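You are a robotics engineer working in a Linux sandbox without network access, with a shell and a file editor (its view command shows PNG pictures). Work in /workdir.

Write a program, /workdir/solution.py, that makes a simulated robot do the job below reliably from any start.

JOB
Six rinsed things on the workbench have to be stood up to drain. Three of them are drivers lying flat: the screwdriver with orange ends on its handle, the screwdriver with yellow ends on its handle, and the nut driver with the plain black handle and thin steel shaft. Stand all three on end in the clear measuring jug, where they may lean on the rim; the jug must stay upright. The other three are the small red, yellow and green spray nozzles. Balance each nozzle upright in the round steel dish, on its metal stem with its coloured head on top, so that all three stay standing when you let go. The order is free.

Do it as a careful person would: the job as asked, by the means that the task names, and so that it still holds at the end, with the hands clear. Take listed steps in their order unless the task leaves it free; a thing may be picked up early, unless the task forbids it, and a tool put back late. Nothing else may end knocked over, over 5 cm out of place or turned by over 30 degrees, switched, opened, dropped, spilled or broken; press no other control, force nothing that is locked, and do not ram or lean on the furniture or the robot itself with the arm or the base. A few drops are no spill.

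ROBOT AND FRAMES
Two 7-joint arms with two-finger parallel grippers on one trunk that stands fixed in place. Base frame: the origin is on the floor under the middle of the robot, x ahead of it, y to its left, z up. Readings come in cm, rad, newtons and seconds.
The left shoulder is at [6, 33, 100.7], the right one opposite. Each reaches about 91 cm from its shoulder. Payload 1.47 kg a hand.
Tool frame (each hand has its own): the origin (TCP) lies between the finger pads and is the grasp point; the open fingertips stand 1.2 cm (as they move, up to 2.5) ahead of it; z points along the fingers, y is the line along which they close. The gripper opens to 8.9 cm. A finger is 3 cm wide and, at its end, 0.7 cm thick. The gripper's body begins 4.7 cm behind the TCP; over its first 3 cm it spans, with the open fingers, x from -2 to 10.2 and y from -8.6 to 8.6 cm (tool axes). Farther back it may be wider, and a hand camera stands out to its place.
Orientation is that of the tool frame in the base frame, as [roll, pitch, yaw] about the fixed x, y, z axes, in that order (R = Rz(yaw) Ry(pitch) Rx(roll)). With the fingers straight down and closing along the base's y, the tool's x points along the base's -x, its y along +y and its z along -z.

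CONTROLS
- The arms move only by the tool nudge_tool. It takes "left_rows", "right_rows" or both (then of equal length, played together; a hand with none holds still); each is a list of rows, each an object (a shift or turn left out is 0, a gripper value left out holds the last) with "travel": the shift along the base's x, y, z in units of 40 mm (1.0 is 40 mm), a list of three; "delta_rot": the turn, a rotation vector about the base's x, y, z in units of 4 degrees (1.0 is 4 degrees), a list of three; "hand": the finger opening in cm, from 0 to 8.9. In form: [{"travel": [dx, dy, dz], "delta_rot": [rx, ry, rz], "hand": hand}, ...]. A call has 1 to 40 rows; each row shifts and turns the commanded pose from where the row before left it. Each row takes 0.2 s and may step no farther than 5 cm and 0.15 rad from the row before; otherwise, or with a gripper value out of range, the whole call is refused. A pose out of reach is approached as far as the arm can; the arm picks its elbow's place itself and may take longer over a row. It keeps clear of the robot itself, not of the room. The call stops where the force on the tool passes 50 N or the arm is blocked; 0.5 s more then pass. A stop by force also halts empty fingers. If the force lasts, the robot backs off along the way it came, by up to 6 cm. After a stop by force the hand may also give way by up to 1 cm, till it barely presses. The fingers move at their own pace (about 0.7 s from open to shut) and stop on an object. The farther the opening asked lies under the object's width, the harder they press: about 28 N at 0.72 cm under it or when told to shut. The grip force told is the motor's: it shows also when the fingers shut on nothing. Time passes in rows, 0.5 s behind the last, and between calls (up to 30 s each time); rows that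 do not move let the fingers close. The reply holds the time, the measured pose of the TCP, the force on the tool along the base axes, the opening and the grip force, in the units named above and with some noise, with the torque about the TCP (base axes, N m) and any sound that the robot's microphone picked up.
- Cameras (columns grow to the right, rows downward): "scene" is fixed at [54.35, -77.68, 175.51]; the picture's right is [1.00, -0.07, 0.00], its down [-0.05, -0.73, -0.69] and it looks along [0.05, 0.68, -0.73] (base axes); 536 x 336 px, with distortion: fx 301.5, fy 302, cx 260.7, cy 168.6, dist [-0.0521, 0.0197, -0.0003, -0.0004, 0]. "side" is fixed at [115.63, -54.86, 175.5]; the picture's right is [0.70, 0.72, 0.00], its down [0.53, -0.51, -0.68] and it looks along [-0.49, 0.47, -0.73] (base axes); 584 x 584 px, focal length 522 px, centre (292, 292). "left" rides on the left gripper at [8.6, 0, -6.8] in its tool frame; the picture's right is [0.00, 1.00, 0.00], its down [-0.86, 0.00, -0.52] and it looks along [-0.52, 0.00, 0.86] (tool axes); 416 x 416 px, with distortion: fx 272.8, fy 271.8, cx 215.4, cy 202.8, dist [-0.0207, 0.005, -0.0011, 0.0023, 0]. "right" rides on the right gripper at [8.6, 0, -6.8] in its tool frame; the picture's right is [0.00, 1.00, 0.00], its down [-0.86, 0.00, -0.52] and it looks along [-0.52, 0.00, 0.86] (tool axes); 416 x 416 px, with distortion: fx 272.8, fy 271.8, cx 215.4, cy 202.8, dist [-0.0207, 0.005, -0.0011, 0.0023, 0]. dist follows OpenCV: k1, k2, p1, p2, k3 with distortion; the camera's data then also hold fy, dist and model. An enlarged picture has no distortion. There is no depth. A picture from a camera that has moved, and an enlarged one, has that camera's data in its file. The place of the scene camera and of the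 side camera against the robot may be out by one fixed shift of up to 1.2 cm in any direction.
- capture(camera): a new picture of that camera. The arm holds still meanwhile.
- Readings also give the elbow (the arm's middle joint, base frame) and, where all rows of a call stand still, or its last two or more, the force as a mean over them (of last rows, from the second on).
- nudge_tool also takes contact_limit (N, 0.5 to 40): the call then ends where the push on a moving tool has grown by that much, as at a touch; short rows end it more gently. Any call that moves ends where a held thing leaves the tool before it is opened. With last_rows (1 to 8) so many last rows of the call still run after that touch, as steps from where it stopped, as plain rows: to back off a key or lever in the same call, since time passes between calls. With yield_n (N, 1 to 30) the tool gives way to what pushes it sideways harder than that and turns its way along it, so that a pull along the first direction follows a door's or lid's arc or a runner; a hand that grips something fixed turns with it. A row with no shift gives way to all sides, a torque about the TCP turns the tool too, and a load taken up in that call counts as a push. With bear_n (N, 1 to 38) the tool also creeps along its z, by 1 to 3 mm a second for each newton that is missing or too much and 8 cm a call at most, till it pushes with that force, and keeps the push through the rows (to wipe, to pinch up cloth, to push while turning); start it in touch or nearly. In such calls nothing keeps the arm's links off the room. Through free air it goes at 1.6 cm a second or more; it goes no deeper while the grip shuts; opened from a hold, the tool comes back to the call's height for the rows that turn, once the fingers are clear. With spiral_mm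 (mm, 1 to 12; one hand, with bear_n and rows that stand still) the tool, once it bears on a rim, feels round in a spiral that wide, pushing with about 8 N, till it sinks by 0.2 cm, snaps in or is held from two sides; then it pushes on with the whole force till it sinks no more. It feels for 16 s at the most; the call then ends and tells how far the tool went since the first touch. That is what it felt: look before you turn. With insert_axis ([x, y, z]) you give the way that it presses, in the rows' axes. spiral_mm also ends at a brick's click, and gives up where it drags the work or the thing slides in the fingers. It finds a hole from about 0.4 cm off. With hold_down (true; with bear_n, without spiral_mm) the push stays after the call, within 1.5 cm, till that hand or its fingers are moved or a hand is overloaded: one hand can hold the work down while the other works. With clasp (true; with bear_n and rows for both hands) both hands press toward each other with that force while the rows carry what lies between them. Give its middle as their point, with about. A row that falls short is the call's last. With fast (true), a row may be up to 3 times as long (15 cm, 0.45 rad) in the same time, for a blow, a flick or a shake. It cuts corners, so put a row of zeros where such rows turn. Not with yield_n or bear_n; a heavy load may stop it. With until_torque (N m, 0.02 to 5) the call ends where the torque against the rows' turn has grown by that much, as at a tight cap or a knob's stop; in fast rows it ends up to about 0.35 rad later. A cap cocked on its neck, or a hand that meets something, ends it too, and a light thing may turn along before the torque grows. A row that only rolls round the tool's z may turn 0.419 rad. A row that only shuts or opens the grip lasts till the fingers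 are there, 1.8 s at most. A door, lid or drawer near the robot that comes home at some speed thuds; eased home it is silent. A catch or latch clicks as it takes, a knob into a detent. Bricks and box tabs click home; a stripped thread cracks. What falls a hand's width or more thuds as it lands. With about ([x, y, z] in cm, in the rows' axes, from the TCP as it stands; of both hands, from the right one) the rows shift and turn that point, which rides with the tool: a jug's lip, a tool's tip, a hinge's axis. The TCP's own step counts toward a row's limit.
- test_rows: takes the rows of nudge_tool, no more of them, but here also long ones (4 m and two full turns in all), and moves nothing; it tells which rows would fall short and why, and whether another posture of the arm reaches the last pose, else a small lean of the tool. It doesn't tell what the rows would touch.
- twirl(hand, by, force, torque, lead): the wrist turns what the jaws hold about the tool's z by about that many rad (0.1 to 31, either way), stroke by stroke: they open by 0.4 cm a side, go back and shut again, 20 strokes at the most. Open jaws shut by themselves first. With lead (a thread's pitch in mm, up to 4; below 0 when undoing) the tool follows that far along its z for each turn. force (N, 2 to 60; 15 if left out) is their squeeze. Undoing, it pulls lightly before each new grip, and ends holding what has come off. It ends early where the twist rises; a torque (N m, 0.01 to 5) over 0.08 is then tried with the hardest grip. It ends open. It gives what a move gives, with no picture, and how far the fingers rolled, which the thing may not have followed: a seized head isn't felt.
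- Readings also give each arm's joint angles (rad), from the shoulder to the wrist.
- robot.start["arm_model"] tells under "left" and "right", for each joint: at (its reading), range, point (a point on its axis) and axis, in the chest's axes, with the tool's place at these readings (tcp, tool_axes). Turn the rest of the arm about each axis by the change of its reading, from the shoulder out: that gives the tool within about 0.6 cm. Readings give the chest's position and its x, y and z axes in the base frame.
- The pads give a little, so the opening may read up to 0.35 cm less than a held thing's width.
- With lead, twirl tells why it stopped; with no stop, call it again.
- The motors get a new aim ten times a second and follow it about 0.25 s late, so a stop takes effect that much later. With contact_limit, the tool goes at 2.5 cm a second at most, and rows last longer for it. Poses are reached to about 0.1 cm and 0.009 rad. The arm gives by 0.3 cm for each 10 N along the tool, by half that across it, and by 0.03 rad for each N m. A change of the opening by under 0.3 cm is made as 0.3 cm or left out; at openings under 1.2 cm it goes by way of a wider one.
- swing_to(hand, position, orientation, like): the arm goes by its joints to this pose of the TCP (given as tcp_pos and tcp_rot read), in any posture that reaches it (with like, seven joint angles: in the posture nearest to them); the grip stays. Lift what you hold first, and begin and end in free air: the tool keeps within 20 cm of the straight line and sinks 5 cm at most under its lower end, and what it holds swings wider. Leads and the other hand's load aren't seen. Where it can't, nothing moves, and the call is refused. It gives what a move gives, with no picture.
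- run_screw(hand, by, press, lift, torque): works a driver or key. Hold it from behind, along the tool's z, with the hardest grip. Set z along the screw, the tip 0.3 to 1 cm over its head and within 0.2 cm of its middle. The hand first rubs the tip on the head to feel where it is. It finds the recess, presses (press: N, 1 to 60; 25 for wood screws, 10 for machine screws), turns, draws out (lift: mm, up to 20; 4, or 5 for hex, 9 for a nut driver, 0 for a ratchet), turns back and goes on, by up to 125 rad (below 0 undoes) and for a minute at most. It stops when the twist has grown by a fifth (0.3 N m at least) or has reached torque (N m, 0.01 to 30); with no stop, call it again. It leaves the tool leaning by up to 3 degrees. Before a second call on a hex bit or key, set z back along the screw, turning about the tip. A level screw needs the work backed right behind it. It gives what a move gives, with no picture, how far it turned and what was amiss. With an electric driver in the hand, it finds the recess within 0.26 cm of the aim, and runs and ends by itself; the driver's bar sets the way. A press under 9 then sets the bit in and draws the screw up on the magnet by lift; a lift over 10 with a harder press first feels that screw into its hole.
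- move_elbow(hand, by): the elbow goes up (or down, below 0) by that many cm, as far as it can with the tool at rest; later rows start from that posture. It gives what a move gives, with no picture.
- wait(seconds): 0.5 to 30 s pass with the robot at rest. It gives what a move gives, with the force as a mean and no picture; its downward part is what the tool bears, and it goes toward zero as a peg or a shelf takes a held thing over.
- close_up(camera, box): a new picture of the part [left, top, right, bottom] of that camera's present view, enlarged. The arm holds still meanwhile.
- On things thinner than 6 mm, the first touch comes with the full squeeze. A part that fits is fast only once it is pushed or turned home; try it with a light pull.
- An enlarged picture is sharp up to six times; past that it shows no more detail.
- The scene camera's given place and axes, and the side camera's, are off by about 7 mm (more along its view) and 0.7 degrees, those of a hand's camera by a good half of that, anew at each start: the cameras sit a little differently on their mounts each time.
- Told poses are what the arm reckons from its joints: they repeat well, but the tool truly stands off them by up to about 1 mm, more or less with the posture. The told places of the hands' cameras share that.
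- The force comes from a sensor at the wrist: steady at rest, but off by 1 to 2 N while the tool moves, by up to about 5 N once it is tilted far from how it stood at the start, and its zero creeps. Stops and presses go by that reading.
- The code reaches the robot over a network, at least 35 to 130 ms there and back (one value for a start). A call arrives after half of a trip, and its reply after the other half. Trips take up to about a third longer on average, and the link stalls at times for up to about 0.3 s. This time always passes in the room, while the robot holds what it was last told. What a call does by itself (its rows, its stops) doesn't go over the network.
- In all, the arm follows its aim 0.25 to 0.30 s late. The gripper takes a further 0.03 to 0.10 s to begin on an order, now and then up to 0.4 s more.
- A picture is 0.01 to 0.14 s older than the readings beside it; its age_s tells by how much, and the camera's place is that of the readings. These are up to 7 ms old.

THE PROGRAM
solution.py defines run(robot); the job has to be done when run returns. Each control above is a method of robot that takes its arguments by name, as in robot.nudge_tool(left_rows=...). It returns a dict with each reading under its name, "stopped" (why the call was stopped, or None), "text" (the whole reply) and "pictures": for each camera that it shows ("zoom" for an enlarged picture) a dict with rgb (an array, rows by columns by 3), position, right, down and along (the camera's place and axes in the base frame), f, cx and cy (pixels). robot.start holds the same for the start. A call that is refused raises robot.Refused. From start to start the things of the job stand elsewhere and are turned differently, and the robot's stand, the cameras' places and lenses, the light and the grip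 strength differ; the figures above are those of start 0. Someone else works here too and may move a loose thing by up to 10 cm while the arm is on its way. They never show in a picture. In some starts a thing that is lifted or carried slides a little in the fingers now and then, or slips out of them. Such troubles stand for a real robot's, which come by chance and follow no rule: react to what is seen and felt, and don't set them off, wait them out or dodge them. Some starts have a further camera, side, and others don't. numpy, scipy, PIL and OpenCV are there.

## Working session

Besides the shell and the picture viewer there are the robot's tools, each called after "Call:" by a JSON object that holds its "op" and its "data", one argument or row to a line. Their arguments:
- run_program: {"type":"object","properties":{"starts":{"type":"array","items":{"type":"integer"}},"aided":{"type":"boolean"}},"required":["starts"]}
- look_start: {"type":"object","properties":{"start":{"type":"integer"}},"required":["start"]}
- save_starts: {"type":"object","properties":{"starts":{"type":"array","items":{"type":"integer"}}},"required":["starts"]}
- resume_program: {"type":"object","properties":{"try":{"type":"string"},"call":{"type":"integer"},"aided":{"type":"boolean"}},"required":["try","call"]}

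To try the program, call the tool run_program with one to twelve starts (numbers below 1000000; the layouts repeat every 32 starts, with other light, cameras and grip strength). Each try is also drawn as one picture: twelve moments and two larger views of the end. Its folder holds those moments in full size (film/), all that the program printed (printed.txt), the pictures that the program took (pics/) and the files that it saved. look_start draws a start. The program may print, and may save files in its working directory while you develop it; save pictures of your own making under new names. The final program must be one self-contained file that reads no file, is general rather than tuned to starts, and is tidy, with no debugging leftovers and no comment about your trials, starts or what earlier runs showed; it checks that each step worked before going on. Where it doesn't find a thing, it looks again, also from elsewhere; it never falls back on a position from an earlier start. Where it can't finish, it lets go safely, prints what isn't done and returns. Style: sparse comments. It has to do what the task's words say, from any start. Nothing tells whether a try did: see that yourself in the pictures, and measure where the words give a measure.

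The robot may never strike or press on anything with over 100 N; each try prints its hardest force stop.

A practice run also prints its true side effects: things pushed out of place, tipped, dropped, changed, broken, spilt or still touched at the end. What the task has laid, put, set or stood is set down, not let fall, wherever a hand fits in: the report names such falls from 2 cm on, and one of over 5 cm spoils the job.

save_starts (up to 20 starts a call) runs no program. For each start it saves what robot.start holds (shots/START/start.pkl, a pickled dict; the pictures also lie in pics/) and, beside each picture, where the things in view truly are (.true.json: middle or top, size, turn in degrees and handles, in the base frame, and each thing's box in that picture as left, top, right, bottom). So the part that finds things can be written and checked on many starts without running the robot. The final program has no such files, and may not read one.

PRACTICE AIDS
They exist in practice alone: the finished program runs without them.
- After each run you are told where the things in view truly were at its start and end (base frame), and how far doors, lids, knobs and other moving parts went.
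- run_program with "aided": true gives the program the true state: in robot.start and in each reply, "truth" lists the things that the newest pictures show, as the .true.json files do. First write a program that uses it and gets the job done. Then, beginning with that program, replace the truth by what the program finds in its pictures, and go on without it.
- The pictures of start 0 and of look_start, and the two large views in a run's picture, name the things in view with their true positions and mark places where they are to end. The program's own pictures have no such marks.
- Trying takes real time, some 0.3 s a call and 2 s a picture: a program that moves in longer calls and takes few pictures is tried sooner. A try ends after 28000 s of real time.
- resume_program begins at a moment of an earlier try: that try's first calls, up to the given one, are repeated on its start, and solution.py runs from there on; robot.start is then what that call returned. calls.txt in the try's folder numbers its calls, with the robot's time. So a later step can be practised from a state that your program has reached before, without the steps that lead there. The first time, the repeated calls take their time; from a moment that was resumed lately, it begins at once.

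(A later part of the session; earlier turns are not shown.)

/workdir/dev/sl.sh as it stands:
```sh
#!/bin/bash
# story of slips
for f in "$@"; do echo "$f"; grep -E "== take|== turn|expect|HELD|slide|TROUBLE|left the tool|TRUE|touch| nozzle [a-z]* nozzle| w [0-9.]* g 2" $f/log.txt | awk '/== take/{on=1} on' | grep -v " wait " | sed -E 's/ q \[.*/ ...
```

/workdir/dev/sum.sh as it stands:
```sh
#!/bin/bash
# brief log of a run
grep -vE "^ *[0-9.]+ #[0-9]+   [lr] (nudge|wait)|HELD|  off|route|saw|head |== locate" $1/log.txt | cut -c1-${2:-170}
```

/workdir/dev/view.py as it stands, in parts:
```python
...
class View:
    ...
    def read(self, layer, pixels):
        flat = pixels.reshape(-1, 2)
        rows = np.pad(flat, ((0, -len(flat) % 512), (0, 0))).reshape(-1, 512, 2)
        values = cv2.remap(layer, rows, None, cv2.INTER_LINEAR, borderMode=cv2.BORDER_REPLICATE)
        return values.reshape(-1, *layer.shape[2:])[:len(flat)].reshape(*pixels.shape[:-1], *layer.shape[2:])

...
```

View /workdir/runs/019_start109/film.png

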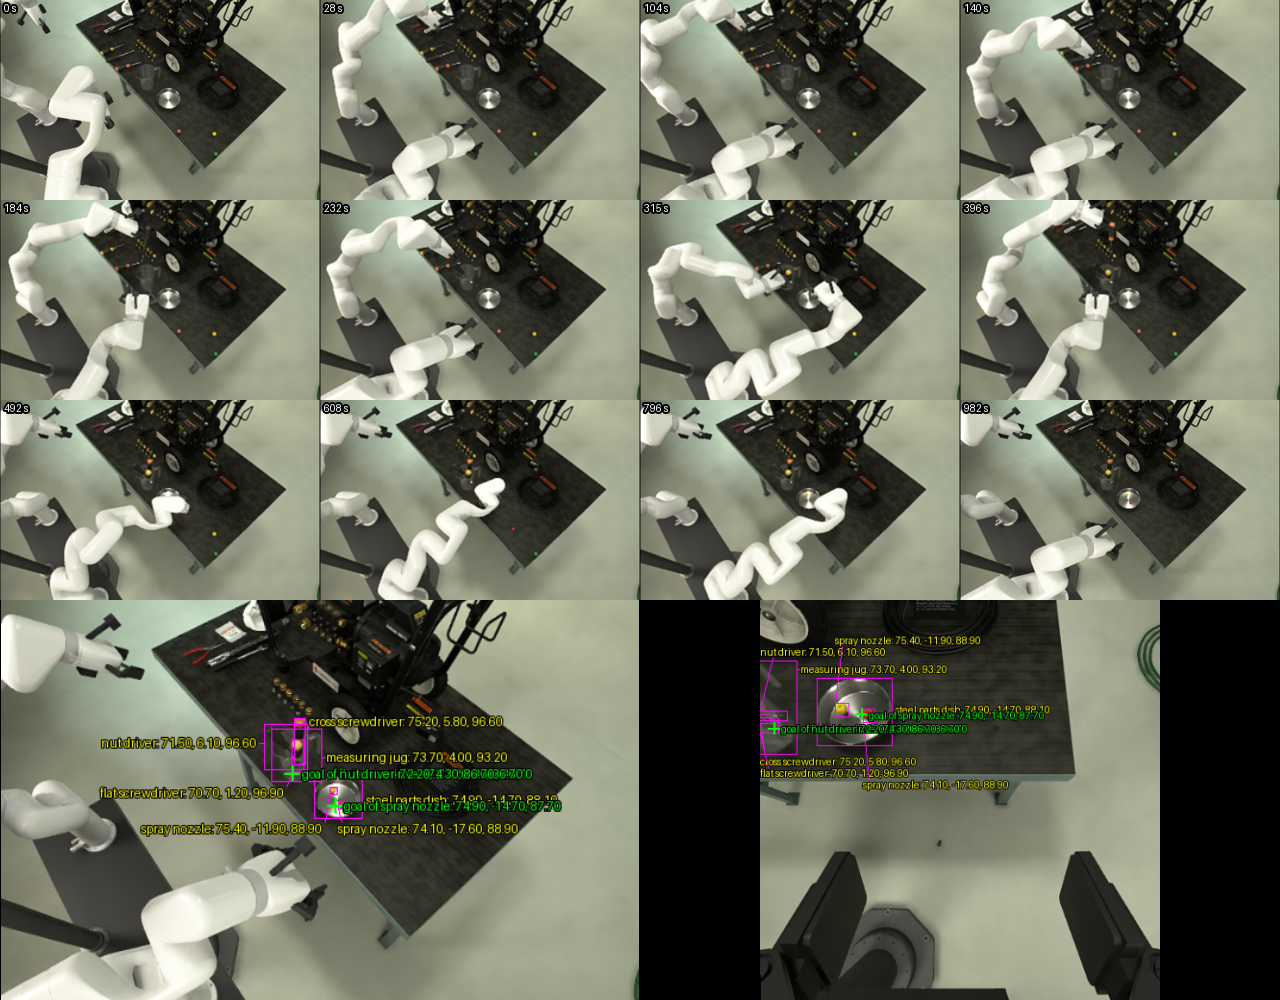

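```bash
cd /workdir && bash dev/sl.sh runs/019_start117 | sed -n '/take green/,$p' | grep -v "nozzle 2\.\| red 2\.\| yellow 2\." | awk '/HELD/{if(h)next; h=1} !/HELD|nudge/{h=0} {print}' | grep -v "w 0.0 g 2[0-9.]*$" | head -120
```

```text
 703.7 #319 == take green [ 76.41 -27.82 89.46] [ 0.52 -0.38 -0.77]
 719.7 #327 r nudge [ 76.44 -27.86 89.46] w 2.23 g 22.3
 719.7 #327 TRUE spray [ 77. -28.3 87.6] -96.0 3
 720.8 #328 expect [-0.66 -0. 1.84] [-0.64 -0. 0.77]
 723.1 #329 r nudge [ 76.41 -27.81 96.97] w 2.2 g 22.1
 723.1 #329 HELD spray [-0.61 0.04 1.93] tilt 3
 726.1 #330 r nudge [ 70.4 -40.88 108.82] w 2.2 g 21.9
 728.1 #331 r nudge [ 70.33 -30.8 103.52] w 0.0 g 17.7 STOP in row 7
 728.1 #331 TRUE spray [ 61.9 -31.7 87.5] -87.0 180
 728.1 #331 TROUBLE green it slipped out of the fingers
 749.0 #348 green 0.52 [0. 0. 1.]
 749.0 #348 == turn green
 749.0 #348 == take green [ 60.97 -31.28 90.14] [ 0.67 -0.37 -0.64]
 762.9 #355 r nudge [ 60.9 -31.43 90.15] w 1.12 g 21.9
 762.9 #355 TRUE spray [ 61.7 -31.9 87.6] -89.0 179
 764.0 #356 expect [-1.39 -0. 2.39] [ 0.77 -0. -0.64]
 764.0 #356 slide [3.09 0. 0. ]
 765.5 #357 r nudge [ 63.94 -31.48 91.44] w 1.12 g 22.0
 765.5 #357 HELD spray [-1.31 0.04 2.4 ] tilt 179
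 767.6 #358 r nudge [ 63.95 -31.37 97.73] w 1.12 g 22.2
 775.3 #359 r nudge [ 62.06 -30.45 96.07] w 1.12 g 22.1
 779.3 #360 r nudge [ 62.03 -30.44 90.23] w 1.12 g 22.1
 786.3 #362 r nudge [ 62.06 -30.45 89.11] w 1.12 g 22.0 STOP in row 26
 787.4 #363 touch True [ 0.04 -0.07 0.09]
 788.5 #364 TRUE spray [ 60.2 -30.4 87.1] -90.0 90
 791.9 #366 TRUE spray [ 60.1 -30.3 87.1] -89.0 90
 800.0 #373 green 0.97 [1. 0.02 0. ]
 800.0 #373 == turn green
 800.0 #373 == take green [ 58.79 -30.36 89.06] [ 0.14 0.01 -0.99]
 815.2 #380 r nudge [ 58.76 -30.34 88.96] w 2.12 g 22.0
 815.2 #380 TRUE spray [ 60.2 -30.3 87.1] -84.0 90
 816.4 #381 expect [0.95 0. 1.89] [0.99 0. 0.14]
 816.4 #381 slide [4.77 0. 0. ]
 818.2 #382 r nudge [ 63.54 -30.33 90.2 ] w 2.12 g 22.0
 818.2 #382 HELD spray [1.1 0.12 1.97] tilt 90
 820.2 #383 r nudge [ 63.5 -30.33 96.57] w 2.12 g 21.6
 821.9 #384 r nudge [ 59.17 -30.42 96.03] w 2.12 g 21.9
 826.0 #385 r nudge [ 59.1 -30.42 90.28] w 2.12 g 22.4
 832.9 #387 r nudge [ 59.09 -30.45 89.05] w 2.12 g 21.9 STOP in row 26
 834.0 #388 touch True [-0.02 -0.04 -0.01]
 835.1 #389 TRUE spray [ 59.9 -30.4 86.9] -89.0 74
 847.3 #398 green 1.09 [ 0.95 0.09 -0.29]
 847.3 #398 == turn green
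 847.3 #398 == take green [ 59.15 -30.5 89.06] [-0.14 -0.03 -0.99]
 861.3 #405 r nudge [ 58.95 -30.38 89. ] w 2.2 g 22.2
 862.4 #406 expect [0.93 0. 1.94] [0.99 0. 0.16]
 862.4 #406 slide [5.13 0. 0. ]
 864.1 #407 r nudge [ 64.13 -30.4 90.39] w 2.2 g 22.1
 864.1 #407 HELD spray [1.23 0.18 1.94] tilt 74
 866.1 #408 r nudge [ 64.14 -30.37 96.41] w 2.2 g 21.9
 867.6 #409 r nudge [ 59.25 -30.35 96.09] w 0.0 g 16.9 STOP in row 4
 867.6 #409 TRUE spray [ 63.7 -29.9 86.9] -91.0 74
 867.6 #409 TROUBLE green it slipped out of the fingers
 888.5 #426 green 1.06 [ 0.96 0.04 -0.29]
 888.5 #426 == turn green
 888.5 #426 == take green [ 62.94 -29.98 89.06] [-0.14 -0.02 -0.99]
 902.6 #433 r nudge [ 62.74 -29.95 88.92] w 2.12 g 21.7
 903.8 #434 TRUE spray [ 63.7 -29.9 87. ] -87.0 76
 903.8 #434 expect [0.92 0. 1.87] [0.99 0. 0.15]
 906.0 #435 r nudge [ 62.69 -29.97 96.44] w 2.12 g 21.6
 906.0 #435 HELD spray [1.28 0.07 1.77] tilt 76
 907.1 #436 r nudge [ 63.06 -30.3 96.13] w 2.12 g 22.5
 911.2 #437 r nudge [ 63.12 -30.35 90.15] w 2.12 g 21.9
 918.5 #439 r nudge [ 63.1 -30.39 88.88] w 2.12 g 22.1 STOP in row 28
 919.6 #440 touch True [ 0.04 -0.03 -0.18]
 920.6 #441 TRUE spray [ 64.2 -30.4 86.9] -89.0 74
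 931.1 #450 green 1.07 [ 0.95 0.08 -0.29]
 931.1 #450 == turn green
 931.1 #450 == take green [ 63.42 -30.48 89.06] [-0.14 -0.02 -0.99]
 946.0 #457 r nudge [ 63.2 -30.42 89.01] w 2.16 g 22.0
 946.0 #457 TRUE spray [ 64.2 -30.4 87. ] -86.0 76
 947.1 #458 expect [0.95 0. 1.95] [0.99 0. 0.16]
 949.3 #459 r nudge [ 63.15 -30.42 96.57] w 2.16 g 21.5
 949.3 #459 HELD spray [1.32 0.15 1.9 ] tilt 76
 950.4 #460 r nudge [ 63.07 -30.4 96.07] w 2.16 g 21.6
 954.5 #461 r nudge [ 63.11 -30.37 90.32] w 2.16 g 21.8
 962.1 #463 r nudge [ 63.12 -30.36 88.99] w 2.16 g 22.0 STOP in row 29
 963.2 #464 touch True [ 0.05 0. -0.07]
 974.7 #474 green 1.08 [ 0.95 0.06 -0.29]
 974.7 #474 == turn green
 974.7 #474 == take green [ 63.4 -30.51 89.06] [-0.14 -0.02 -0.99]
 989.3 #481 r nudge [ 63.21 -30.43 89.05] w 2.16 g 22.0
 990.4 #482 expect [0.94 0. 1.99] [0.99 0. 0.15]
 992.7 #483 r nudge [ 63.18 -30.45 96.54] w 2.16 g 21.5
 992.7 #483 HELD spray [1.19 0.18 1.89] tilt 75
 993.8 #484 r nudge [ 63.09 -30.34 96.17] w 2.16 g 21.6
 997.8 #485 r nudge [ 63.09 -30.36 90.14] w 2.16 g 22.3
1004.6 #487 r nudge [ 63.09 -30.35 89.01] w 2.16 g 22.0 STOP in row 25
1005.8 #488 touch True [ 0.02 0.01 -0.05]
1006.9 #489 TRUE spray [ 64.1 -30.4 86.9] -91.0 74
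1018.0 #498 green 1.16 [ 0.95 0.09 -0.29]
1018.0 #498 == turn green
1018.0 #498 == take green [ 63.29 -30.49 89.06] [-0.14 -0.02 -0.99]
1033.2 #505 r nudge [ 63.1 -30.38 89.09] w 2.23 g 22.3
1034.3 #506 expect [0.95 0. 2.03] [0.99 0. 0.16]
1036.5 #507 r nudge [ 63.12 -30.39 96.59] w 2.23 g 21.6
1036.5 #507 HELD spray [1.25 0.18 2.04] tilt 74
1037.8 #508 r nudge [ 63.08 -30.32 96.08] w 2.23 g 21.8
1041.9 #509 r nudge [ 63.09 -30.37 90.31] w 2.23 g 21.8
1048.9 #511 r nudge [ 63.06 -30.38 89.1 ] w 2.23 g 21.6 STOP in row 27
1050.1 #512 touch True [-0. -0.02 0.04]
1051.1 #513 TRUE spray [ 64. -30.5 86.9] -95.0 74
1061.7 #522 green 1.06 [ 0.96 0.01 -0.29]
1061.7 #522 TROUBLE green there is no way to take it
1083.2 #538 green 1.16 [ 0.96 0.03 -0.29]
1083.2 #538 == turn green
1083.2 #538 == take green [ 63.23 -30.54 89.06] [-0.14 -0.02 -0.99]
1098.6 #545 r nudge [ 63. -30.38 89.02] w 2.23 g 21.2
1098.6 #545 TRUE spray [ 64.1 -30.5 86.9] -95.0 74
1099.8 #546 expect [0.96 0. 1.97] [0.99 0. 0.16]
1102.0 #547 r nudge [ 62.96 -30.45 96.57] w 2.23 g 21.4
1102.0 #547 HELD spray [1.3 0.26 1.91] tilt 74
1103.1 #548 r nudge [ 63.12 -30.26 96.03] w 2.23 g 21.2
1107.2 #549 r nudge [ 63.11 -30.43 90.22] w 2.23 g 21.9
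1114.5 #551 r nudge [ 63.13 -30.49 88.99] w 2.23 g 22.1 STOP in row 28
1115.6 #552 touch True [ 0.06 -0.14 -0.07]
1116.7 #553 TRUE spray [ 64.2 -30.6 86.9] -96.0 74
1127.5 #562 green 1.05 [ 0.96 0. -0.29]
1127.5 #562 == turn green
1127.5 #562 == take green [ 63.44 -30.64 89.06] [-0.14 -0.01 -0.99]
```

```bash
cd /workdir && bash dev/sl.sh runs/019_start117 | grep -E "take (red|yellow \[|green)|TRUE spray|touch|TROUBLE|turn" | awk 'NR<=22 || NR>=n-8' n=$(bash dev/sl.sh runs/019_start117 | grep -cE "take (red|yellow \[|green)|TRUE spray|touch|TROUBLE|turn"); grep -n "nut driver" runs/019_start109/log.txt | grep -E "TRUE|stands" | tail -12; bash dev/sum.sh runs/019_start108 130 | sed -n '/take orange/,/== take red/p' | grep -v stands | head -70
```

```text
 137.3 #50 TROUBLE orange screwdriver the grip missed
 193.8 #74 TROUBLE orange screwdriver it slipped out of the fingers
 214.2 #83 == turn orange screwdriver
 252.8 #99 touch True [-0. -0.13 -0.06]
 334.4 #136 touch True [ 0.14 -0.16 0.05]
 435.1 #181 touch True [-0.17 -0.12 -0.35]
 555.6 #230 touch True [-0.02 0.03 -0.22]
 580.5 #247 == take red [ 55.06 -20.77 89.46] [ 0.36 0.09 -0.93]
 594.4 #254 TRUE spray [ 55.5 -20.6 87.6] 72.0 1
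 618.0 #264 touch True [ 0. -0. 0.09]
 619.0 #265 TRUE spray [ 70.3 -14.4 88.9] 132.0 0
 640.0 #283 == take yellow [ 70.14 -28.61 89.46] [ 0.04 0.37 -0.93]
 653.7 #290 TRUE spray [ 70.2 -28.2 87.6] 117.0 1
 680.9 #300 touch True [-0.06 -0.01 -0.04]
 681.9 #301 TRUE spray [ 71.4 -19.2 88.9] -2.0 0
 703.7 #319 == take green [ 76.41 -27.82 89.46] [ 0.52 -0.38 -0.77]
 719.7 #327 TRUE spray [ 77. -28.3 87.6] -96.0 3
 728.1 #331 TRUE spray [ 61.9 -31.7 87.5] -87.0 180
 728.1 #331 TROUBLE green it slipped out of the fingers
 749.0 #348 == turn green
 749.0 #348 == take green [ 60.97 -31.28 90.14] [ 0.67 -0.37 -0.64]
 762.9 #355 TRUE spray [ 61.7 -31.9 87.6] -89.0 179
1397.4 #713 TRUE spray [ 64.1 -30.6 86.9] -98.0 74
1408.3 #722 == turn green
1408.3 #722 == take green [ 63.29 -30.56 89.06] [-0.14 -0.01 -0.99]
1441.2 #736 touch True [ 0.02 -0.01 -0.02]
1452.9 #746 TROUBLE green there is no way to take it
1474.6 #762 == turn green
1474.6 #762 == take green [ 63.35 -30.57 89.06] [-0.14 -0.02 -0.99]
1493.2 #771 TRUE spray [ 63.1 -30.7 86.9] -81.0 73
1493.2 #771 TROUBLE green it slipped out of the fingers
6:   5.9 #1    TRUE nut driver [72.  36.8 87.5] -10.0 0
66:  99.0 #37 stands nut driver [68.32  5.49 97.54] 0.45 False
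85: 124.2 #47    TRUE nut driver [73.9 32.1 87.5] -23.0 0
100: 142.2 #54 stands nut driver [68.78  2.77 97.64] 0.41 False
118: 169.5 #65    TRUE nut driver [74.  32.2 87.5] -23.0 1
174: 218.1 #90    TRUE nut driver [74.8  4.3 97.8] -82.0 92
176: 220.8 #92    TRUE nut driver [72.2  7.  96.8] -51.0 115
178: 222.4 #93    TRUE nut driver [71.5  6.1 96.6] -42.0 108
191: 235.2 #99 stands nut driver [71.8   5.68 96.21] 0.83 False
255: 313.4 #132    TRUE nut driver [71.5  6.2 96.6] -42.0 108
274: 330.8 #143 stands nut driver [71.47  6.   96.53] 0.83 True
880: 960.4 #485 stands nut driver [71.17  6.08 96.66] 0.83 True
 133.3 #49 == take orange screwdriver [61.94  8.62 88.99] [ 0.    0.05 -1.  ] q [ 0.43  0.51 -0.01  1.34 -0.05  1.31 -1.17]
 138.2 #53 shift [-0.03 -0.54 -0.  ] 0.25 0.5741296
 147.1 #57    TRUE cross screwdriver [62.1 16.4 87.6] 89.0 3
 147.1 #57 expect [-7.46  0.    1.64] [-1.   -0.    0.05]
 148.1 #59 jug [ 79.71   4.66 177.52] 0.68894625 0.68524826
 148.1 #59 slide [5.15 3.07 0.  ]
 152.1 #61 == carry orange screwdriver 2.04 [ 0.99  0.   -0.13] [ 0.56  0.7  -0.13  0.96 -1.36  0.45  1.31]
 170.8 #71 held [-7.79  0.    2.06] [-0.99 -0.    0.12] was [-1.   -0.    0.05] 0.83340645
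 170.8 #71 jug [ 79.78   4.7  176.87] 0.5639806 0.5671574
 193.1 #76    TRUE measuring jug [78.3  4.9 93.3] 179.0 0
 194.1 #77 touch True [ 0.05  0.14 -0.56]
 195.2 #79 jug [ 80.95  -2.85 113.35] 0.33582664 0.13429362
 195.2 #79 TROUBLE orange screwdriver the jug was not where it had been
 221.2 #85 touch True [ 0.02 -0.02 -0.02]
 254.7 #99 == take orange screwdriver [62.01  8.6  88.99] [ 0.    0.05 -1.  ] q [ 0.43  0.51 -0.01  1.34 -0.05  1.31 -1.17]
 259.7 #103 shift [-0.02  0.24  0.  ] 0.02 0.6178551
 266.7 #106    TRUE cross screwdriver [62.2 16.5 87.5] 89.0 2
 267.8 #107 expect [-7.43  0.    1.75] [-1.   -0.    0.06]
 268.8 #109 jug [ 79.68   4.62 176.87] 0.7209363 0.71938944
 268.8 #109 slide [5.05 3.01 0.  ]
 272.9 #111 == carry orange screwdriver 1.96 [ 0.99 -0.   -0.13] [ 0.56  0.7  -0.13  0.96 -1.35  0.45  1.31]
 291.6 #121 held [-8.17  0.    2.33] [-0.99 -0.    0.12] was [-1.   -0.    0.06] 0.8253754
 291.6 #121 jug [ 79.64   4.67 178.44] 0.59361225 0.60193104
 311.9 #127 touch True [ 0.04 -0.09  0.12]
 313.0 #129 jug [ 81.48  -1.8  113.33] 0.2549618 0.14543706
 314.5 #130    TRUE cross screwdriver [80.6  1.7 96.5] 125.0 83
 346.1 #145    SHORT [-0.76 -1.08  1.17  2.44  0.   -0.33  0.94] [ 0.89 -0.33 -0.03  2.28 -2.06  0.81  2.17] time: 346.1
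left_tcp_pos: [75.35, 32.56, 97.22]
left_tcp_rot: [-3.142, -0.215, -0.012]
left_contact_force: [0.2, -0.3, 0.0]
left_torque: [0.02, 0.03, 0.0]
left_grip_width: 5.26
left_gripper_force: 0.0
left_joint angles: [-0.075, 0.635, 0.124, 1.203, -0.084, 1.093, 0.035]
left_elbow: [27.61, 33.98, 121.19]
right_tcp_pos: [49.43, -0.33, 121.92]
right_tcp_rot: [0.037, -1.513, -3.023]
right_contact_fo
 349.2 #146   r swing [ 49.54  -0.22 121.93] w 8.89 g 0.0 F [ 0.   0.7 -0.2] T [ 0. -3. -9.]  
 349.2 #146 == take yellow screwdriver [75.31 32.48 89.17] [ 0.21 -0.   -0.98] q [ 0.01  0.64  0.    1.2   0.    1.1  -0.01]
 352.1 #149 shift [0.13 0.04 0.  ] 0.14 0.8106173
 360.3 #153 expect [-6.79  0.    0.11] [-0.98  0.   -0.2 ]
 361.4 #155 jug [ 80.66   1.38 324.46] 0.36773932 0.31739572
 364.0 #156 == carry yellow screwdriver 1.67 [ 0.11 -0.96  0.25] [-0.19  0.61  0.4   1.17  1.65  1.34 -2.01]
 379.2 #165 held [-7.    0.    1.03] [-0.98  0.   -0.18] was [-0.98  0.   -0.2 ] 0.67431855
 379.2 #165 jug [ 80.72   1.31 335.54] 0.34450752 0.34245545
 413.4 #172    TRUE cross screwdriver [80.7  1.7 96.5] 125.0 83
 414.4 #173 touch True [-0.13  0.31 -0.02]
 415.5 #175 jug [ 80.72   1.34 335.07] 0.40708527 0.184223
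 416.9 #176    TRUE flat screwdriver [79.9  8.4 97. ] -119.0 89
 454.6 #192    SHORT [ 1.7  -0.65 -1.1   2.12 -2.65  0.34  2.1 ] [ 0.4  -0.12 -0.03  2.39 -0.22 -0.69  0.17] time: 454.6
left_tcp_pos: [62.78, 41.59, 97.23]
left_tcp_rot: [-3.137, 0.3, -3.111]
left_contact_force: [0.1, -0.2, 0.6]
left_torque: [0.02, 0.05, 0.0]
left_grip_width: 5.15
left_gripper_force: 0.1
left_joint angles: [0.354, 0.168, -0.545, 1.946, 0.192, 0.763, 2.882]
left_elbow: [15.71, 32.29, 128.81]
right_tcp_pos: [57.73, -7.63, 121.35]
right_tcp_rot: [2.794, -1.557, 0.866]
right_contact_force: 
 458.3 #193   r swing [ 57.75  -7.72 121.39] w 8.89 g 0.1 F [0.  1.  0.1] T [ -1.   1. -11.]  
 458.3 #193    POSTURE [ 1.65  0.97 -1.98  2.21 -0.7  -1.18  1.49] like [ 0.4  -0.12 -0.03  2.39 -0.22 -0.69  0.17]
 458.3 #193 == take nut driver [62.78 41.59 89.24] [ 0.29  0.01 -0.96] q [ 0.06  0.15 -0.23  1.95  0.11  0.76  2.94]
 460.4 #196 shift [ 0.25  0.44 -0.  ] 1.19 1.3
 463.0 #197    TRUE nut driver [68.1 36.2 87.5] -15.0 65
 465.0 #198 TROUBLE nut driver the fingers met something on the way down
 475.3 #200    SHORT [ 1.44  0.59 -2.47  1.64 -2.13 -1.46  2.27] [-0.15 -0.79 -0.01  2.2   0.13  0.96 -0.19] time: 475.3
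left_tcp_pos: [62.75, 41.58, 99.71]
```

```bash
cd /workdir && ls runs/019_start117 runs/015_start81 | head -30; grep -nE "^14(8[0-9]|9[0-9])\.[0-9] " runs/019_start117/log.txt | cut -c1-190; grep -c SHORT runs/01[89]*/log.txt | grep -v ":0"; grep -B12 -A3 "TROUBLE.*jug was" runs/019_start107/log.txt | grep -E "jug|touch" ; grep "TRUE measuring" runs/019_start107/log.txt
```

```text
runs/015_start81:
calls.txt
film
film.png
log.txt
pics
printed.txt
solution.py
views.pkl

runs/019_start117:
calls.txt
film
film.png
log.txt
pics
printed.txt
solution.py
views.pkl
1531:1481.7 #764   r nudge [ 63.31 -30.56  97.17] w 4.61 g 0.1 F [-0.2  0.5  0.2] T [-6. -4.  1.]  
1532:1481.7 #764    off 0.62 [ 0.05  0.48 -0.    1.36 -0.01  1.44 -0.07]
1533:1482.8 #766 shift [-0.2   0.11  0.  ]
1534:1485.5 #767   r nudge [ 63.23 -30.41  92.57] w 4.61 g 0.0 F [-0.2  0.5 -0.1] T [-7. -4.  1.]  
1535:1489.2 #768   r nudge [ 63.07 -30.42  89.09] w 4.61 g 0.0 F [-0.3  0.4 -0.1] T [-5. -6.  0.]  
1536:1490.4 #769   r nudge [ 63.07 -30.43  89.11] w 2.23 g 22.3 F [-0.3  0.2  0.1] T [-5. -7.  0.]  
1537:1491.5 #770 expect [1.03 0.   2.04] [0.99 0.   0.16]
1538:1493.2 #771   r nudge [ 63.03 -30.44  94.36] w 0.0 g 18.1 F [-0.1  0.3 -0.1] T [-5. -2.  0.] stopped in row 6 (right hand): the held thing left the tool; the commanded pose is now the m
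1539:1493.2 #771    TRUE spray nozzle [ 63.1 -30.7  86.9] -81.0 73
1540:1493.2 #771 TROUBLE green nozzle it slipped out of the fingers
1541:1496.1 #772   r nudge [ 63.02 -30.47 102.39] w 0.0 g 18.1 F [-0.4  0.5 -0.3] T [-7. -7.  1.]  
1542:1496.1 #772 == locate jug
1543:1496.1 #772 route 1 1.6
1544:1498.8 #773   r nudge [ 44.04 -36.97 125.95] w 0.0 g 17.9 F [ 0.2  2.1 -1.5] T [-22. -15. -22.]  
1545:1498.8 #773    off 0.46 [-0.15 -0.79 -0.01  2.2   0.13  0.96 -0.19]
1546:1498.8 #773 route 1 1.5
runs/018_start100/log.txt:1
runs/018_start104/log.txt:2
runs/018_start97/log.txt:2
runs/019_start108/log.txt:3
runs/019_start112/log.txt:1
runs/019_start115/log.txt:2
runs/019_start117/log.txt:3
 273.0 #109 touch True [-0.08 -0.21 -0.37]
 274.1 #111 jug [ 85.32   4.19 172.89] 0.34167182 0.17300107
 274.1 #111 TROUBLE yellow screwdriver the jug was not where it had been
   5.7 #1    TRUE measuring jug [78.1 12.  93.2] 85.0 0
```

```bash
cd /workdir && for f in runs/01[89]*/log.txt; do grep -B2 -A22 SHORT $f | grep -E "SHORT|swing|POSTURE|nudge.*F|TROUBLE" | grep -B1 -A2 SHORT | grep -vE "^--" | sed -E 's/ w [0-9.]+ g .*//; s/ +/ /g; s/ time.*//' | awk '/nudge/{l=$0} /SHORT/{print l; print} /swing|POSTURE|TROUBLE/{print}' | sed "s|^|${f:13:4}|"; done; sed -n 60,125p dev/kin.py
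```

```text
t100 326.3 #132 r nudge [ 38.56 -3.08 121.32]
t100 326.3 #132 SHORT [-0.01 -0.9 0.75 2.78 0.15 -0.41 0.43] [ 1.02 -0.77 -0.15 2.57 -2.04 0.54 2. ]
t100 329.6 #133 r swing [ 38.63 -3.05 121.39]
t104
t104 328.6 #130 SHORT [ 0.35 -0.09 -0.54 2.21 -0.07 0.7 -3.06] [-1.81 0.54 1.77 2.16 -0.75 0.91 -2.59]
t104 331.9 #131 l swing [55.67 42.83 97.16]
t104 669.1 #307 l nudge [ 56.83 10.6 121.23]
t104 669.1 #307 SHORT [-1.52 -0.45 1.56 1.31 0.41 1.46 0.15] [ 0.49 0.09 -0.01 1.33 -0.16 1.41 0.49]
t104 672.3 #308 l swing [ 56.77 10.46 121.18]
t97/ 228.8 #87 r nudge [ 38.68 -4.69 121.37]
t97/ 228.8 #87 SHORT [-0.02 -0.95 0.71 2.81 0.07 -0.39 0.49] [ 1. -0.82 -0.14 2.6 -2. 0.55 1.96]
t97/ 231.9 #88 r swing [ 38.66 -4.79 121.42]
t97/ 331.4 #133 r nudge [ 61.51 -20.1 121.42]
t97/ 331.4 #133 SHORT [ 2.06 -1.49 -1.18 1.65 -0.17 1. -1.1 ] [-0.31 0.32 0.09 1.55 1.47 1.76 -1.88]
t97/ 335.3 #134 r swing [ 61.57 -20.14 121.45]
t108 346.1 #145 r nudge [ 49.43 -0.33 121.92]
t108 346.1 #145 SHORT [-0.76 -1.08 1.17 2.44 0. -0.33 0.94] [ 0.89 -0.33 -0.03 2.28 -2.06 0.81 2.17]
t108 349.2 #146 r swing [ 49.54 -0.22 121.93]
t108 454.6 #192 r nudge [ 57.73 -7.63 121.35]
t108 454.6 #192 SHORT [ 1.7 -0.65 -1.1 2.12 -2.65 0.34 2.1 ] [ 0.4 -0.12 -0.03 2.39 -0.22 -0.69 0.17]
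t108 458.3 #193 r swing [ 57.75 -7.72 121.39]
t108 458.3 #193 POSTURE [ 1.65 0.97 -1.98 2.21 -0.7 -1.18 1.49] like [ 0.4 -0.12 -0.03 2.39 -0.22 -0.69 0.17]
t108 475.3 #200 r nudge [ 43.93 -36.98 126.03]
t108 475.3 #200 SHORT [ 1.44 0.59 -2.47 1.64 -2.13 -1.46 2.27] [-0.15 -0.79 -0.01 2.2 0.13 0.96 -0.19]
t108 475.3 #200 TROUBLE nut driver the robot refused: it found no way there; nothing moved
t112 195.2 #79 l nudge [ 59.46 9.35 121.27]
t112 195.2 #79 SHORT [-1.76 -0.54 1.69 1.15 0.52 1.52 0.13] [ 0.49 0.21 -0.01 1.17 -0.16 1.45 0.48]
t112 198.6 #80 l swing [ 59.48 9.27 121.22]
t115 276.8 #108 r nudge [ 38.62 -2.07 121.1 ]
t115 276.8 #108 SHORT [-0.04 -0.89 0.76 2.77 0.05 -0.43 0.51] [ 1.03 -0.74 -0.15 2.55 -2.07 0.53 2.03]
t115 280.0 #109 r swing [ 38.77 -2.04 121.2 ]
t115 377.6 #153 r nudge [ 62.27 -16.02 121.28]
t115 377.6 #153 SHORT [ 2.17 -1.44 -1.23 1.57 -0.11 1.02 -1.16] [-0.25 0.38 0.11 1.48 1.46 1.72 -1.86]
t115 381.9 #154 r swing [ 62.37 -16.06 121.24]
t117 372.6 #154 r nudge [ 37.53 -7.19 121.34]
t117 372.6 #154 SHORT [ 0.07 -1.02 0.73 2.85 0.41 -0.32 0.23] [ 0.45 -0.92 0.19 2.61 -1.94 0.22 2.11]
t117 376.1 #155 r swing [ 37.52 -7.15 121.36]
t117 474.0 #199 r nudge [ 48.43 -20.44 121.34]
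t117 474.0 #199 SHORT [ 1.42 -1.43 -1.07 2.57 -0.41 0.2 -0.65] [-0.15 -0.53 -0.04 2.45 1.65 1.24 -1.93]
t117 477.1 #200 r swing [ 48.52 -20.42 121.35]
t117 487.8 #206 l nudge [65.95 46.03 89.14]
t117 530.0 #224 SHORT [ 2.03 -1.23 -1.17 1.93 -0.26 0.38 -0.74] [-0.01 -0.04 0.04 1.82 1.63 1.21 -1.72]
t117 533.6 #225 l swing [ 60.59 11.38 128.17]
    """Fingers down, tilted toward azimuth, with the camera on that side."""
    return turn(UP, azimuth) @ turn([0, -1, 0], tilt) @ np.diag([1.0, -1.0, -1.0])


def strain(q):
    """How awkward a posture is: the wrist twisted far or straight, the elbow swung out."""
    twist = np.interp(abs(q[6]), [2.6, 3.0], [0, 1]) + np.interp(abs(q[4]), [1.7, 2.6], [0, 1.5])
    return twist + np.interp(q[5], [0.0, 0.35], [1, 0]) + abs(q[2])


class Kin:
    def __init__(self, start, name):
        model = start['arm_model'][name]
        chest, axes = np.array(start['chest position']), np.array(start['chest axes'])
        self.at = np.array(model['at'])
        self.low, self.high = np.array(model['range']).T
        self.points = chest + np.array(model['point']) @ axes
        self.axes = unit(np.array(model['axis']) @ axes)
        self.tcp = chest + np.array(model['tcp']) @ axes
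        self.tool = Rotation.from_matrix((np.array(model['tool_axes']) @ axes).T).as_matrix()
        self.shoulder = self.points[0]

    def forward(self, q):
        R, t = np.eye(3), np.zeros(3)
        points, axes = np.empty((7, 3)), np.empty((7, 3))
        for i in range(7):
            points[i], axes[i] = R @ self.points[i] + t, R @ self.axes[i]
            step = cv2.Rodrigues(axes[i] * (q[i] - self.at[i]))[0]
            R, t = step @ R, step @ (t - points[i]) + points[i]
        return R @ self.tcp + t, R @ self.tool, points, axes

    def solve(self, p, R, near=None):
        """Elbow-up joint angles for a tool pose, or None when it is out of comfortable reach."""
        wrist = p - 24.7 * R[:, 2] - self.shoulder
        if np.linalg.norm(wrist) > 72:
            return None
        rest = np.array([np.radians(bearing(wrist)) * np.sign(self.axes[0, 2]), 0.2, 0, 1.5, 0, 0.8, 0])
        weight = 0.01 * np.array([1.5, 0.1, 1.5, 0.1, 1.0, 0.1, 0.1])
        if near is not None:
            return self.descend(p, R, near, near, weight)
        roll = rotvec(self.forward(rest)[1].T @ R)[2] * np.sign(self.axes[6] @ self.tool[:, 2])
        rolls = [roll] if abs(roll) < 2.2 else [-2.6, 2.6]
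        found = [self.descend(p, R, np.r_[rest[:6], r], rest, weight) for r in rolls]
        return min((q for q in found if q is not None), default=None,
                   key=lambda q: np.linalg.norm(weight * (q - rest)))

    def descend(self, p, R, q, rest, weight):
        low, high = self.low + 0.2, self.high - 0.2
        low[3], high[3], low[6], high[6] = 0.65, 2.6, low[6] - 0.08, high[6] + 0.08
        for _ in range(60):
            at, now, points, axes = self.forward(q)
            miss = np.r_[(p - at) / 20, rotvec(R @ now.T)]
            over = np.clip(q, low, high) - q
            J = np.vstack([np.cross(axes, at - points).T / 20, axes.T])
            step = np.linalg.solve(J.T @ J + np.diag(weight ** 2 + (over != 0) * 0.1 + 2e-4),
                                   J.T @ miss + weight ** 2 * (rest - q) + 0.1 * over)
            q = q + step * min(1.0, 0.4 / (np.abs(step).max() + 1e-9))
            if np.abs(step).max() < 2e-3:
                break
        inside = np.all(np.abs(np.clip(q, low, high) - q) < 0.05)
        return q if inside and np.linalg.norm(miss) < 0.01 else None
```

```bash
cd /workdir && cat > /tmp/t_off.py <<'E'
import re,glob,numpy as np
rows=[]
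for f in sorted(glob.glob('runs/01[89]*/log.txt')):
    L=open(f).read().split('\n'); last=None
    for l in L:
        m=re.search(r' ([lr]) nudge \[([^\]]*)\] w ([0-9.]+) g ([0-9.]+)',l)
        if m: last=(m[1],np.array(m[2].split(),float),float(m[4]))
        m=re.search(r' off ([0-9.]+) \[([^\]]*)\]',l)
        if m and 120.9<last[1][2]<122 and last[2]<5:
            q=np.array(m[2].split(),float)
            if abs(q[4])>0.01 or q[5]<0.3: rows.append((last[0],float(m[1]),q,last[1]))
rows.sort(key=lambda r:(r[0],r[2][4]))
for h,o,q,p in rows: print(h,'%.1f'%o,q.round(1),p.round(0))
E
python /tmp/t_off.py | awk '{$1=$1};1' | sed 's/\[ /[/g' | pr -2 -t -w 150
```

```text
l 0.7 [0.7 0.3 -0. 1.1 -0.2 1.5 0.6] [56. 2. 121.]			   r 1.7 [1.2 -0.4 0. 2.3 -1.7 1.1 2. ] [40. 5. 121.]
l 0.5 [0.7 0.3 -0. 1.1 -0.2 1.5 0.6] [56. 2. 121.]			   r 1.0 [-0.8 -1.1 0.7 2.6 -0.9 -0.9 1.5] [44. -8. 121.]
l 0.2 [0.7 0.2 -0. 1.1 -0.2 1.5 0.6] [56. 2. 121.]			   r 1.1 [-0.6 -1.1 0.8 2.6 -0.9 -0.7 1.5] [40. -1. 121.]
l 0.3 [0.7 0.3 -0. 1.1 -0.2 1.5 0.6] [56. 1. 121.]			   r 0.9 [-0.6 -1.1 0.8 2.6 -0.9 -0.7 1.5] [40. -1. 121.]
l 0.9 [0.7 0.3 -0. 1.1 -0.2 1.5 0.6] [55. 2. 121.]			   r 0.8 [-0.6 -1.1 0.8 2.6 -0.9 -0.7 1.5] [40. -1. 121.]
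l 0.7 [0.6 0.2 -0. 1.2 -0.2 1.5 0.6] [56. 5. 121.]			   r 0.9 [-0.6 -1. 0.8 2.6 -0.8 -0.7 1.4] [43. -3. 121.]
l 0.6 [0.6 0.2 -0. 1.2 -0.2 1.5 0.6] [56. 5. 121.]			   r 0.9 [-0.6 -1. 0.8 2.6 -0.7 -0.7 1.3] [43. -3. 121.]
l 0.5 [0.6 0.2 -0. 1.2 -0.2 1.5 0.6] [56. 5. 121.]			   r 2.4 [0.4 -0.1 -0. 2.4 -0.2 -0.7 0.2] [58. -8. 121.]
l 0.2 [0.6 0.2 -0. 1.2 -0.2 1.5 0.6] [56. 5. 121.]			   r 0.3 [0.5 -0.1 -0. 2.4 -0.1 -0.7 0.1] [56. -3. 121.]
l 0.7 [0.6 0.1 -0. 1.3 -0.2 1.4 0.5] [56. 8. 121.]			   r 0.3 [0.6 -0.1 0. 2.4 0. -0.7 -0. ] [54. -2. 121.]
l 0.6 [0.6 0.1 -0. 1.3 -0.2 1.4 0.5] [56. 8. 121.]			   r 0.2 [0.6 -0.2 0. 2.5 0.1 -0.7 -0. ] [53. -4. 121.]
l 0.5 [0.6 0.1 -0. 1.3 -0.2 1.4 0.5] [56. 8. 121.]			   r 0.2 [0.5 -0.3 0. 2.6 0.2 -0.7 -0.2] [51. -8. 121.]
l 1.1 [0.6 0.1 -0. 1.3 -0.2 1.4 0.5] [56. 8. 121.]			   r 0.1 [0.7 -0.2 0. 2.5 0.3 -0.7 -0.2] [49. -1. 121.]
l 0.6 [0.5 0.1 -0. 1.4 -0.2 1.4 0.5] [56. 9. 121.]			   r 0.3 [0.7 -0.3 0.1 2.5 0.3 -0.7 -0.2] [50. -3. 121.]
l 1.2 [0.5 0.1 -0. 1.4 -0.2 1.4 0.5] [56. 9. 121.]			   r 0.0 [0.7 -0.2 0. 2.5 0.3 -0.7 -0.2] [49. -1. 121.]
l 1.3 [0.5 0.1 -0. 1.4 -0.2 1.4 0.5] [56. 9. 121.]			   r 0.8 [2. -1.3 -0.7 2.6 1. -0.9 -1.8] [44. -10. 121.]
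l 1.1 [0.5 0.1 -0. 1.4 -0.2 1.4 0.5] [56. 9. 121.]			   r 0.9 [2. -1.4 -0.6 2.6 1.1 -1. -1.8] [44. -12. 121.]
l 0.1 [0.5 0.1 -0. 1.4 -0.2 1.4 0.5] [56. 9. 121.]			   r 0.4 [-0.2 0.8 0.3 0.9 1.3 1.6 -1.6] [72. -13. 122.]
l 0.6 [0.6 0.6 -0. 0.6 -0.2 1.6 0.5] [62. 2. 121.]			   r 0.4 [-0.4 0.7 0.3 1. 1.3 1.6 -1.7] [72. -22. 121.]
l 0.5 [0.6 0.6 -0. 0.7 -0.2 1.6 0.5] [62. 3. 121.]			   r 0.5 [-0.2 0.8 0.3 1. 1.4 1.4 -1.7] [75. -15. 121.]
l 0.4 [0.5 0.1 -0. 1.3 -0.2 1.4 0.5] [57. 11. 121.]			   r 0.3 [-0.4 0.7 0.3 1. 1.4 1.6 -1.7] [71. -21. 121.]
l 0.3 [0.5 0.1 -0. 1.3 -0.2 1.4 0.5] [57. 10. 121.]			   r 0.6 [-0.4 0.6 0.2 1.2 1.4 1.7 -1.8] [67. -23. 121.]
l 0.3 [0.5 0.1 -0. 1.3 -0.2 1.4 0.5] [57. 10. 121.]			   r 0.4 [-0.3 0.6 0.2 1.2 1.4 1.7 -1.8] [67. -17. 121.]
l 0.9 [0.5 0.1 -0. 1.3 -0.2 1.4 0.5] [57. 11. 121.]			   r 0.6 [-0.3 0.6 0.2 1.2 1.4 1.7 -1.8] [67. -17. 121.]
l 1.1 [0.5 0.1 -0. 1.3 -0.2 1.4 0.5] [57. 11. 121.]			   r 2.4 [-0.2 0.4 0.1 1.5 1.5 1.7 -1.9] [62. -16. 121.]
l 2.0 [0.5 0.1 -0. 1.3 -0.2 1.4 0.5] [57. 11. 121.]			   r 2.4 [-0.3 0.3 0.1 1.6 1.5 1.8 -1.9] [62. -20. 121.]
l 0.6 [0.5 0.3 -0. 1.1 -0.2 1.5 0.5] [60. 8. 121.]			   r 0.5 [-0.2 0.5 0.2 1.3 1.5 1.4 -1.8] [73. -14. 121.]
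l 0.3 [0.5 0.2 -0. 1.1 -0.2 1.5 0.5] [60. 8. 121.]			   r 0.4 [-0.2 0.3 0.1 1.6 1.5 1.6 -1.9] [62. -15. 121.]
l 0.0 [0.5 0.2 -0. 1.1 -0.2 1.5 0.5] [60. 8. 121.]			   r 0.6 [-0.4 0.6 0.2 1.3 1.5 1.6 -1.8] [71. -22. 122.]
l 0.9 [0.5 0.3 -0. 1.1 -0.2 1.5 0.5] [60. 8. 121.]			   r 0.8 [-0.2 0.2 0. 1.7 1.5 1.6 -1.9] [60. -16. 121.]
l 0.6 [0.5 0.3 -0. 1.1 -0.2 1.5 0.5] [60. 8. 121.]			   r 0.7 [-0.2 0.2 0.1 1.7 1.5 1.7 -1.9] [60. -16. 121.]
l 0.4 [0.5 0.3 -0. 1.1 -0.2 1.5 0.5] [60. 8. 121.]			   r 0.5 [-0.2 0.4 0.2 1.4 1.5 1.5 -1.8] [68. -13. 121.]
l 0.5 [0.5 0.3 -0. 1.1 -0.2 1.5 0.5] [60. 8. 121.]			   r 0.7 [-0.4 0.4 0.1 1.5 1.6 1.6 -1.9] [67. -27. 122.]
l 1.1 [0.5 0.3 -0. 1.1 -0.2 1.5 0.5] [60. 8. 121.]			   r 0.6 [-0.4 0.4 0.1 1.5 1.6 1.6 -1.9] [67. -27. 122.]
l 0.7 [0.5 0.2 -0. 1.2 -0.2 1.4 0.5] [60. 9. 121.]			   r 0.6 [-0.4 0.5 0.2 1.4 1.6 1.5 -1.8] [71. -25. 122.]
l 2.2 [0.5 0.2 -0. 1.2 -0.2 1.4 0.5] [59. 9. 121.]			   r 0.5 [-0.4 0.5 0.2 1.4 1.6 1.5 -1.8] [71. -25. 122.]
l 0.3 [0.5 0.2 -0. 1.2 -0.2 1.4 0.5] [60. 9. 121.]			   r 0.6 [-0.3 0.4 0.1 1.5 1.6 1.6 -1.9] [66. -20. 122.]
l 0.4 [0.5 0.2 -0. 1.2 -0.2 1.4 0.5] [59. 9. 121.]			   r 0.3 [-0.2 0.4 0.1 1.5 1.6 1.3 -1.9] [71. -19. 121.]
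l 0.5 [0.5 0.3 -0. 1.1 -0.2 1.5 0.5] [60. 8. 121.]			   r 0.5 [-0.1 0.3 0.1 1.6 1.6 1.3 -1.9] [68. -12. 122.]
l 0.6 [0.5 0.3 -0. 1.1 -0.2 1.5 0.5] [60. 8. 121.]			   r 0.7 [-0.1 0.1 0. 1.8 1.6 1.3 -1.9] [63. -12. 121.]
l 0.3 [0.5 0.3 -0. 1.1 -0.2 1.5 0.5] [60. 8. 121.]			   r 2.1 [-0.2 -0.5 -0. 2.4 1.6 1.2 -1.9] [48. -20. 121.]
l 0.0 [0.5 0.3 -0. 1.1 -0.2 1.5 0.5] [60. 8. 121.]			   r 0.4 [-0. -0. 0. 2. 1.7 1.3 -2. ] [59. -11. 121.]
l 0.4 [0.6 0.6 -0.1 0.6 -0.2 1.6 0.5] [62. 2. 121.]			   r 0.5 [-0. -0. 0. 2. 1.7 1.3 -2. ] [60. -12. 121.]
l 0.1 [0.6 0.6 -0.1 0.6 -0.2 1.6 0.5] [62. 2. 121.]			   r 1.4 [-0. -0.2 -0. 2.1 1.7 1.3 -2. ] [56. -14. 121.]
l 0.5 [0.4 0.5 -0. 0.7 -0.1 1.6 0.4] [66. 10. 121.]			   r 0.8 [-0. -0.2 -0. 2.2 1.7 1.2 -2. ] [56. -16. 121.]
l 0.5 [0.4 0.5 -0. 0.7 -0.1 1.6 0.4] [66. 10. 121.]			   r 1.1 [-0. -0.4 -0. 2.3 1.7 1.2 -2. ] [51. -15. 121.]
l 0.3 [0.4 0.5 -0. 0.7 -0.1 1.6 0.4] [66. 10. 121.]			   r 0.9 [0.2 -0.1 0. 2. 1.9 0.8 -2.1] [63. -10. 121.]
l 0.0 [0.4 0.5 -0. 0.7 -0.1 1.6 0.4] [66. 10. 121.]			   r 0.8 [0.2 -0.1 0. 2. 1.9 0.8 -2.1] [63. -10. 121.]
l 0.6 [0.4 0.2 -0. 1.1 -0.1 1.4 0.4] [62. 13. 121.]			   r 0.8 [0.2 -0.1 0. 2. 1.9 0.8 -2.1] [63. -10. 121.]
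l 0.4 [0.4 0.2 -0. 1.1 -0.1 1.4 0.4] [61. 13. 121.]			   r 0.7 [0.2 -0.2 0. 2.1 2. 0.8 -2.1] [60. -8. 121.]
l 0.3 [0.4 0.2 -0. 1.2 -0.1 1.4 0.4] [62. 13. 121.]			   r 1.1 [0.2 -0.2 0. 2.2 2. 0.8 -2.1] [59. -11. 121.]
l 0.2 [0.4 0.2 -0. 1.1 -0.1 1.4 0.4] [62. 13. 121.]			   r 1.6 [0.1 -0.4 0. 2.3 2. 0.7 -2.1] [55. -14. 121.]
l 0.2 [0.4 0.2 -0. 1.1 -0.1 1.4 0.4] [62. 13. 121.]			   r 0.9 [0.1 -0.4 0. 2.3 2. 0.7 -2.1] [55. -14. 121.]
l 0.5 [0.4 0.4 -0. 0.9 -0.1 1.5 0.4] [65. 12. 121.]			   r 0.8 [0.1 -0.4 0. 2.3 2. 0.7 -2.1] [55. -14. 121.]
l 0.1 [0.4 0.4 -0. 0.9 -0.1 1.5 0.4] [65. 12. 121.]			   r 1.8 [0.2 -0.3 0. 2.2 2. 0.7 -2.1] [56. -10. 121.]
l 0.1 [0.4 0.4 -0. 0.9 -0.1 1.5 0.4] [65. 12. 121.]			   r 1.5 [0.1 -0.6 0.1 2.5 2. 0.6 -2. ] [49. -15. 122.]
l 0.3 [0.4 0.4 -0. 0.9 -0.1 1.5 0.4] [65. 12. 121.]			   r 1.6 [0.2 -0.3 0. 2.2 2. 0.7 -2.1] [55. -8. 121.]
l 0.5 [0.4 0.4 -0. 0.9 -0.1 1.5 0.4] [65. 12. 121.]			   r 1.6 [0.3 -0.4 0.1 2.3 2. 0.6 -2.1] [52. -7. 121.]
l 0.8 [0.4 0.4 -0. 0.9 -0.1 1.5 0.4] [65. 12. 121.]			   r 1.7 [0.3 -0.4 0.1 2.3 2. 0.6 -2.1] [52. -7. 121.]
l 0.0 [0.4 0.4 -0. 0.9 -0.1 1.5 0.4] [65. 12. 121.]			   r 1.6 [0.2 -0.6 0.1 2.5 2.1 0.6 -2.1] [48. -11. 121.]
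l 0.3 [0.4 0.4 -0. 0.9 -0.1 1.5 0.4] [65. 12. 121.]			   r 1.6 [0.2 -0.6 0.1 2.5 2.1 0.6 -2.1] [48. -11. 121.]
r 2.1 [1. -0.7 -0.2 2.6 -2.1 0.5 2. ] [39. -2. 121.]			   r 1.5 [0.2 -0.6 0.1 2.4 2.1 0.6 -2.1] [49. -11. 121.]
r 2.1 [0.9 -0.3 -0. 2.3 -2.1 0.8 2.2] [49. -0. 122.]			   r 1.5 [0.2 -0.6 0.1 2.4 2.1 0.6 -2.1] [49. -10. 121.]
r 2.2 [1. -0.8 -0.2 2.6 -2. 0.5 2. ] [39. -3. 121.]			   r 1.6 [0.2 -0.6 0.1 2.5 2.1 0.6 -2.1] [48. -11. 121.]
r 2.1 [1. -0.8 -0.1 2.6 -2. 0.6 2. ] [39. -5. 121.]			   r 1.5 [0.3 -0.7 0.2 2.5 2.1 0.5 -2.1] [46. -9. 121.]
r 2.4 [0.4 -0.9 0.2 2.6 -1.9 0.2 2.1] [38. -7. 121.]			   r 1.6 [0.6 -0.9 -0.1 2.6 2.1 0.2 -2.2] [42. -15. 121.]
r 1.2 [0.6 -0.9 -0.1 2.6 2.1 0.2 -2.2] [42. -15. 121.]			   r 1.1 [0.6 -0.9 -0.1 2.6 2.1 0.2 -2.2] [42. -15. 121.]
```

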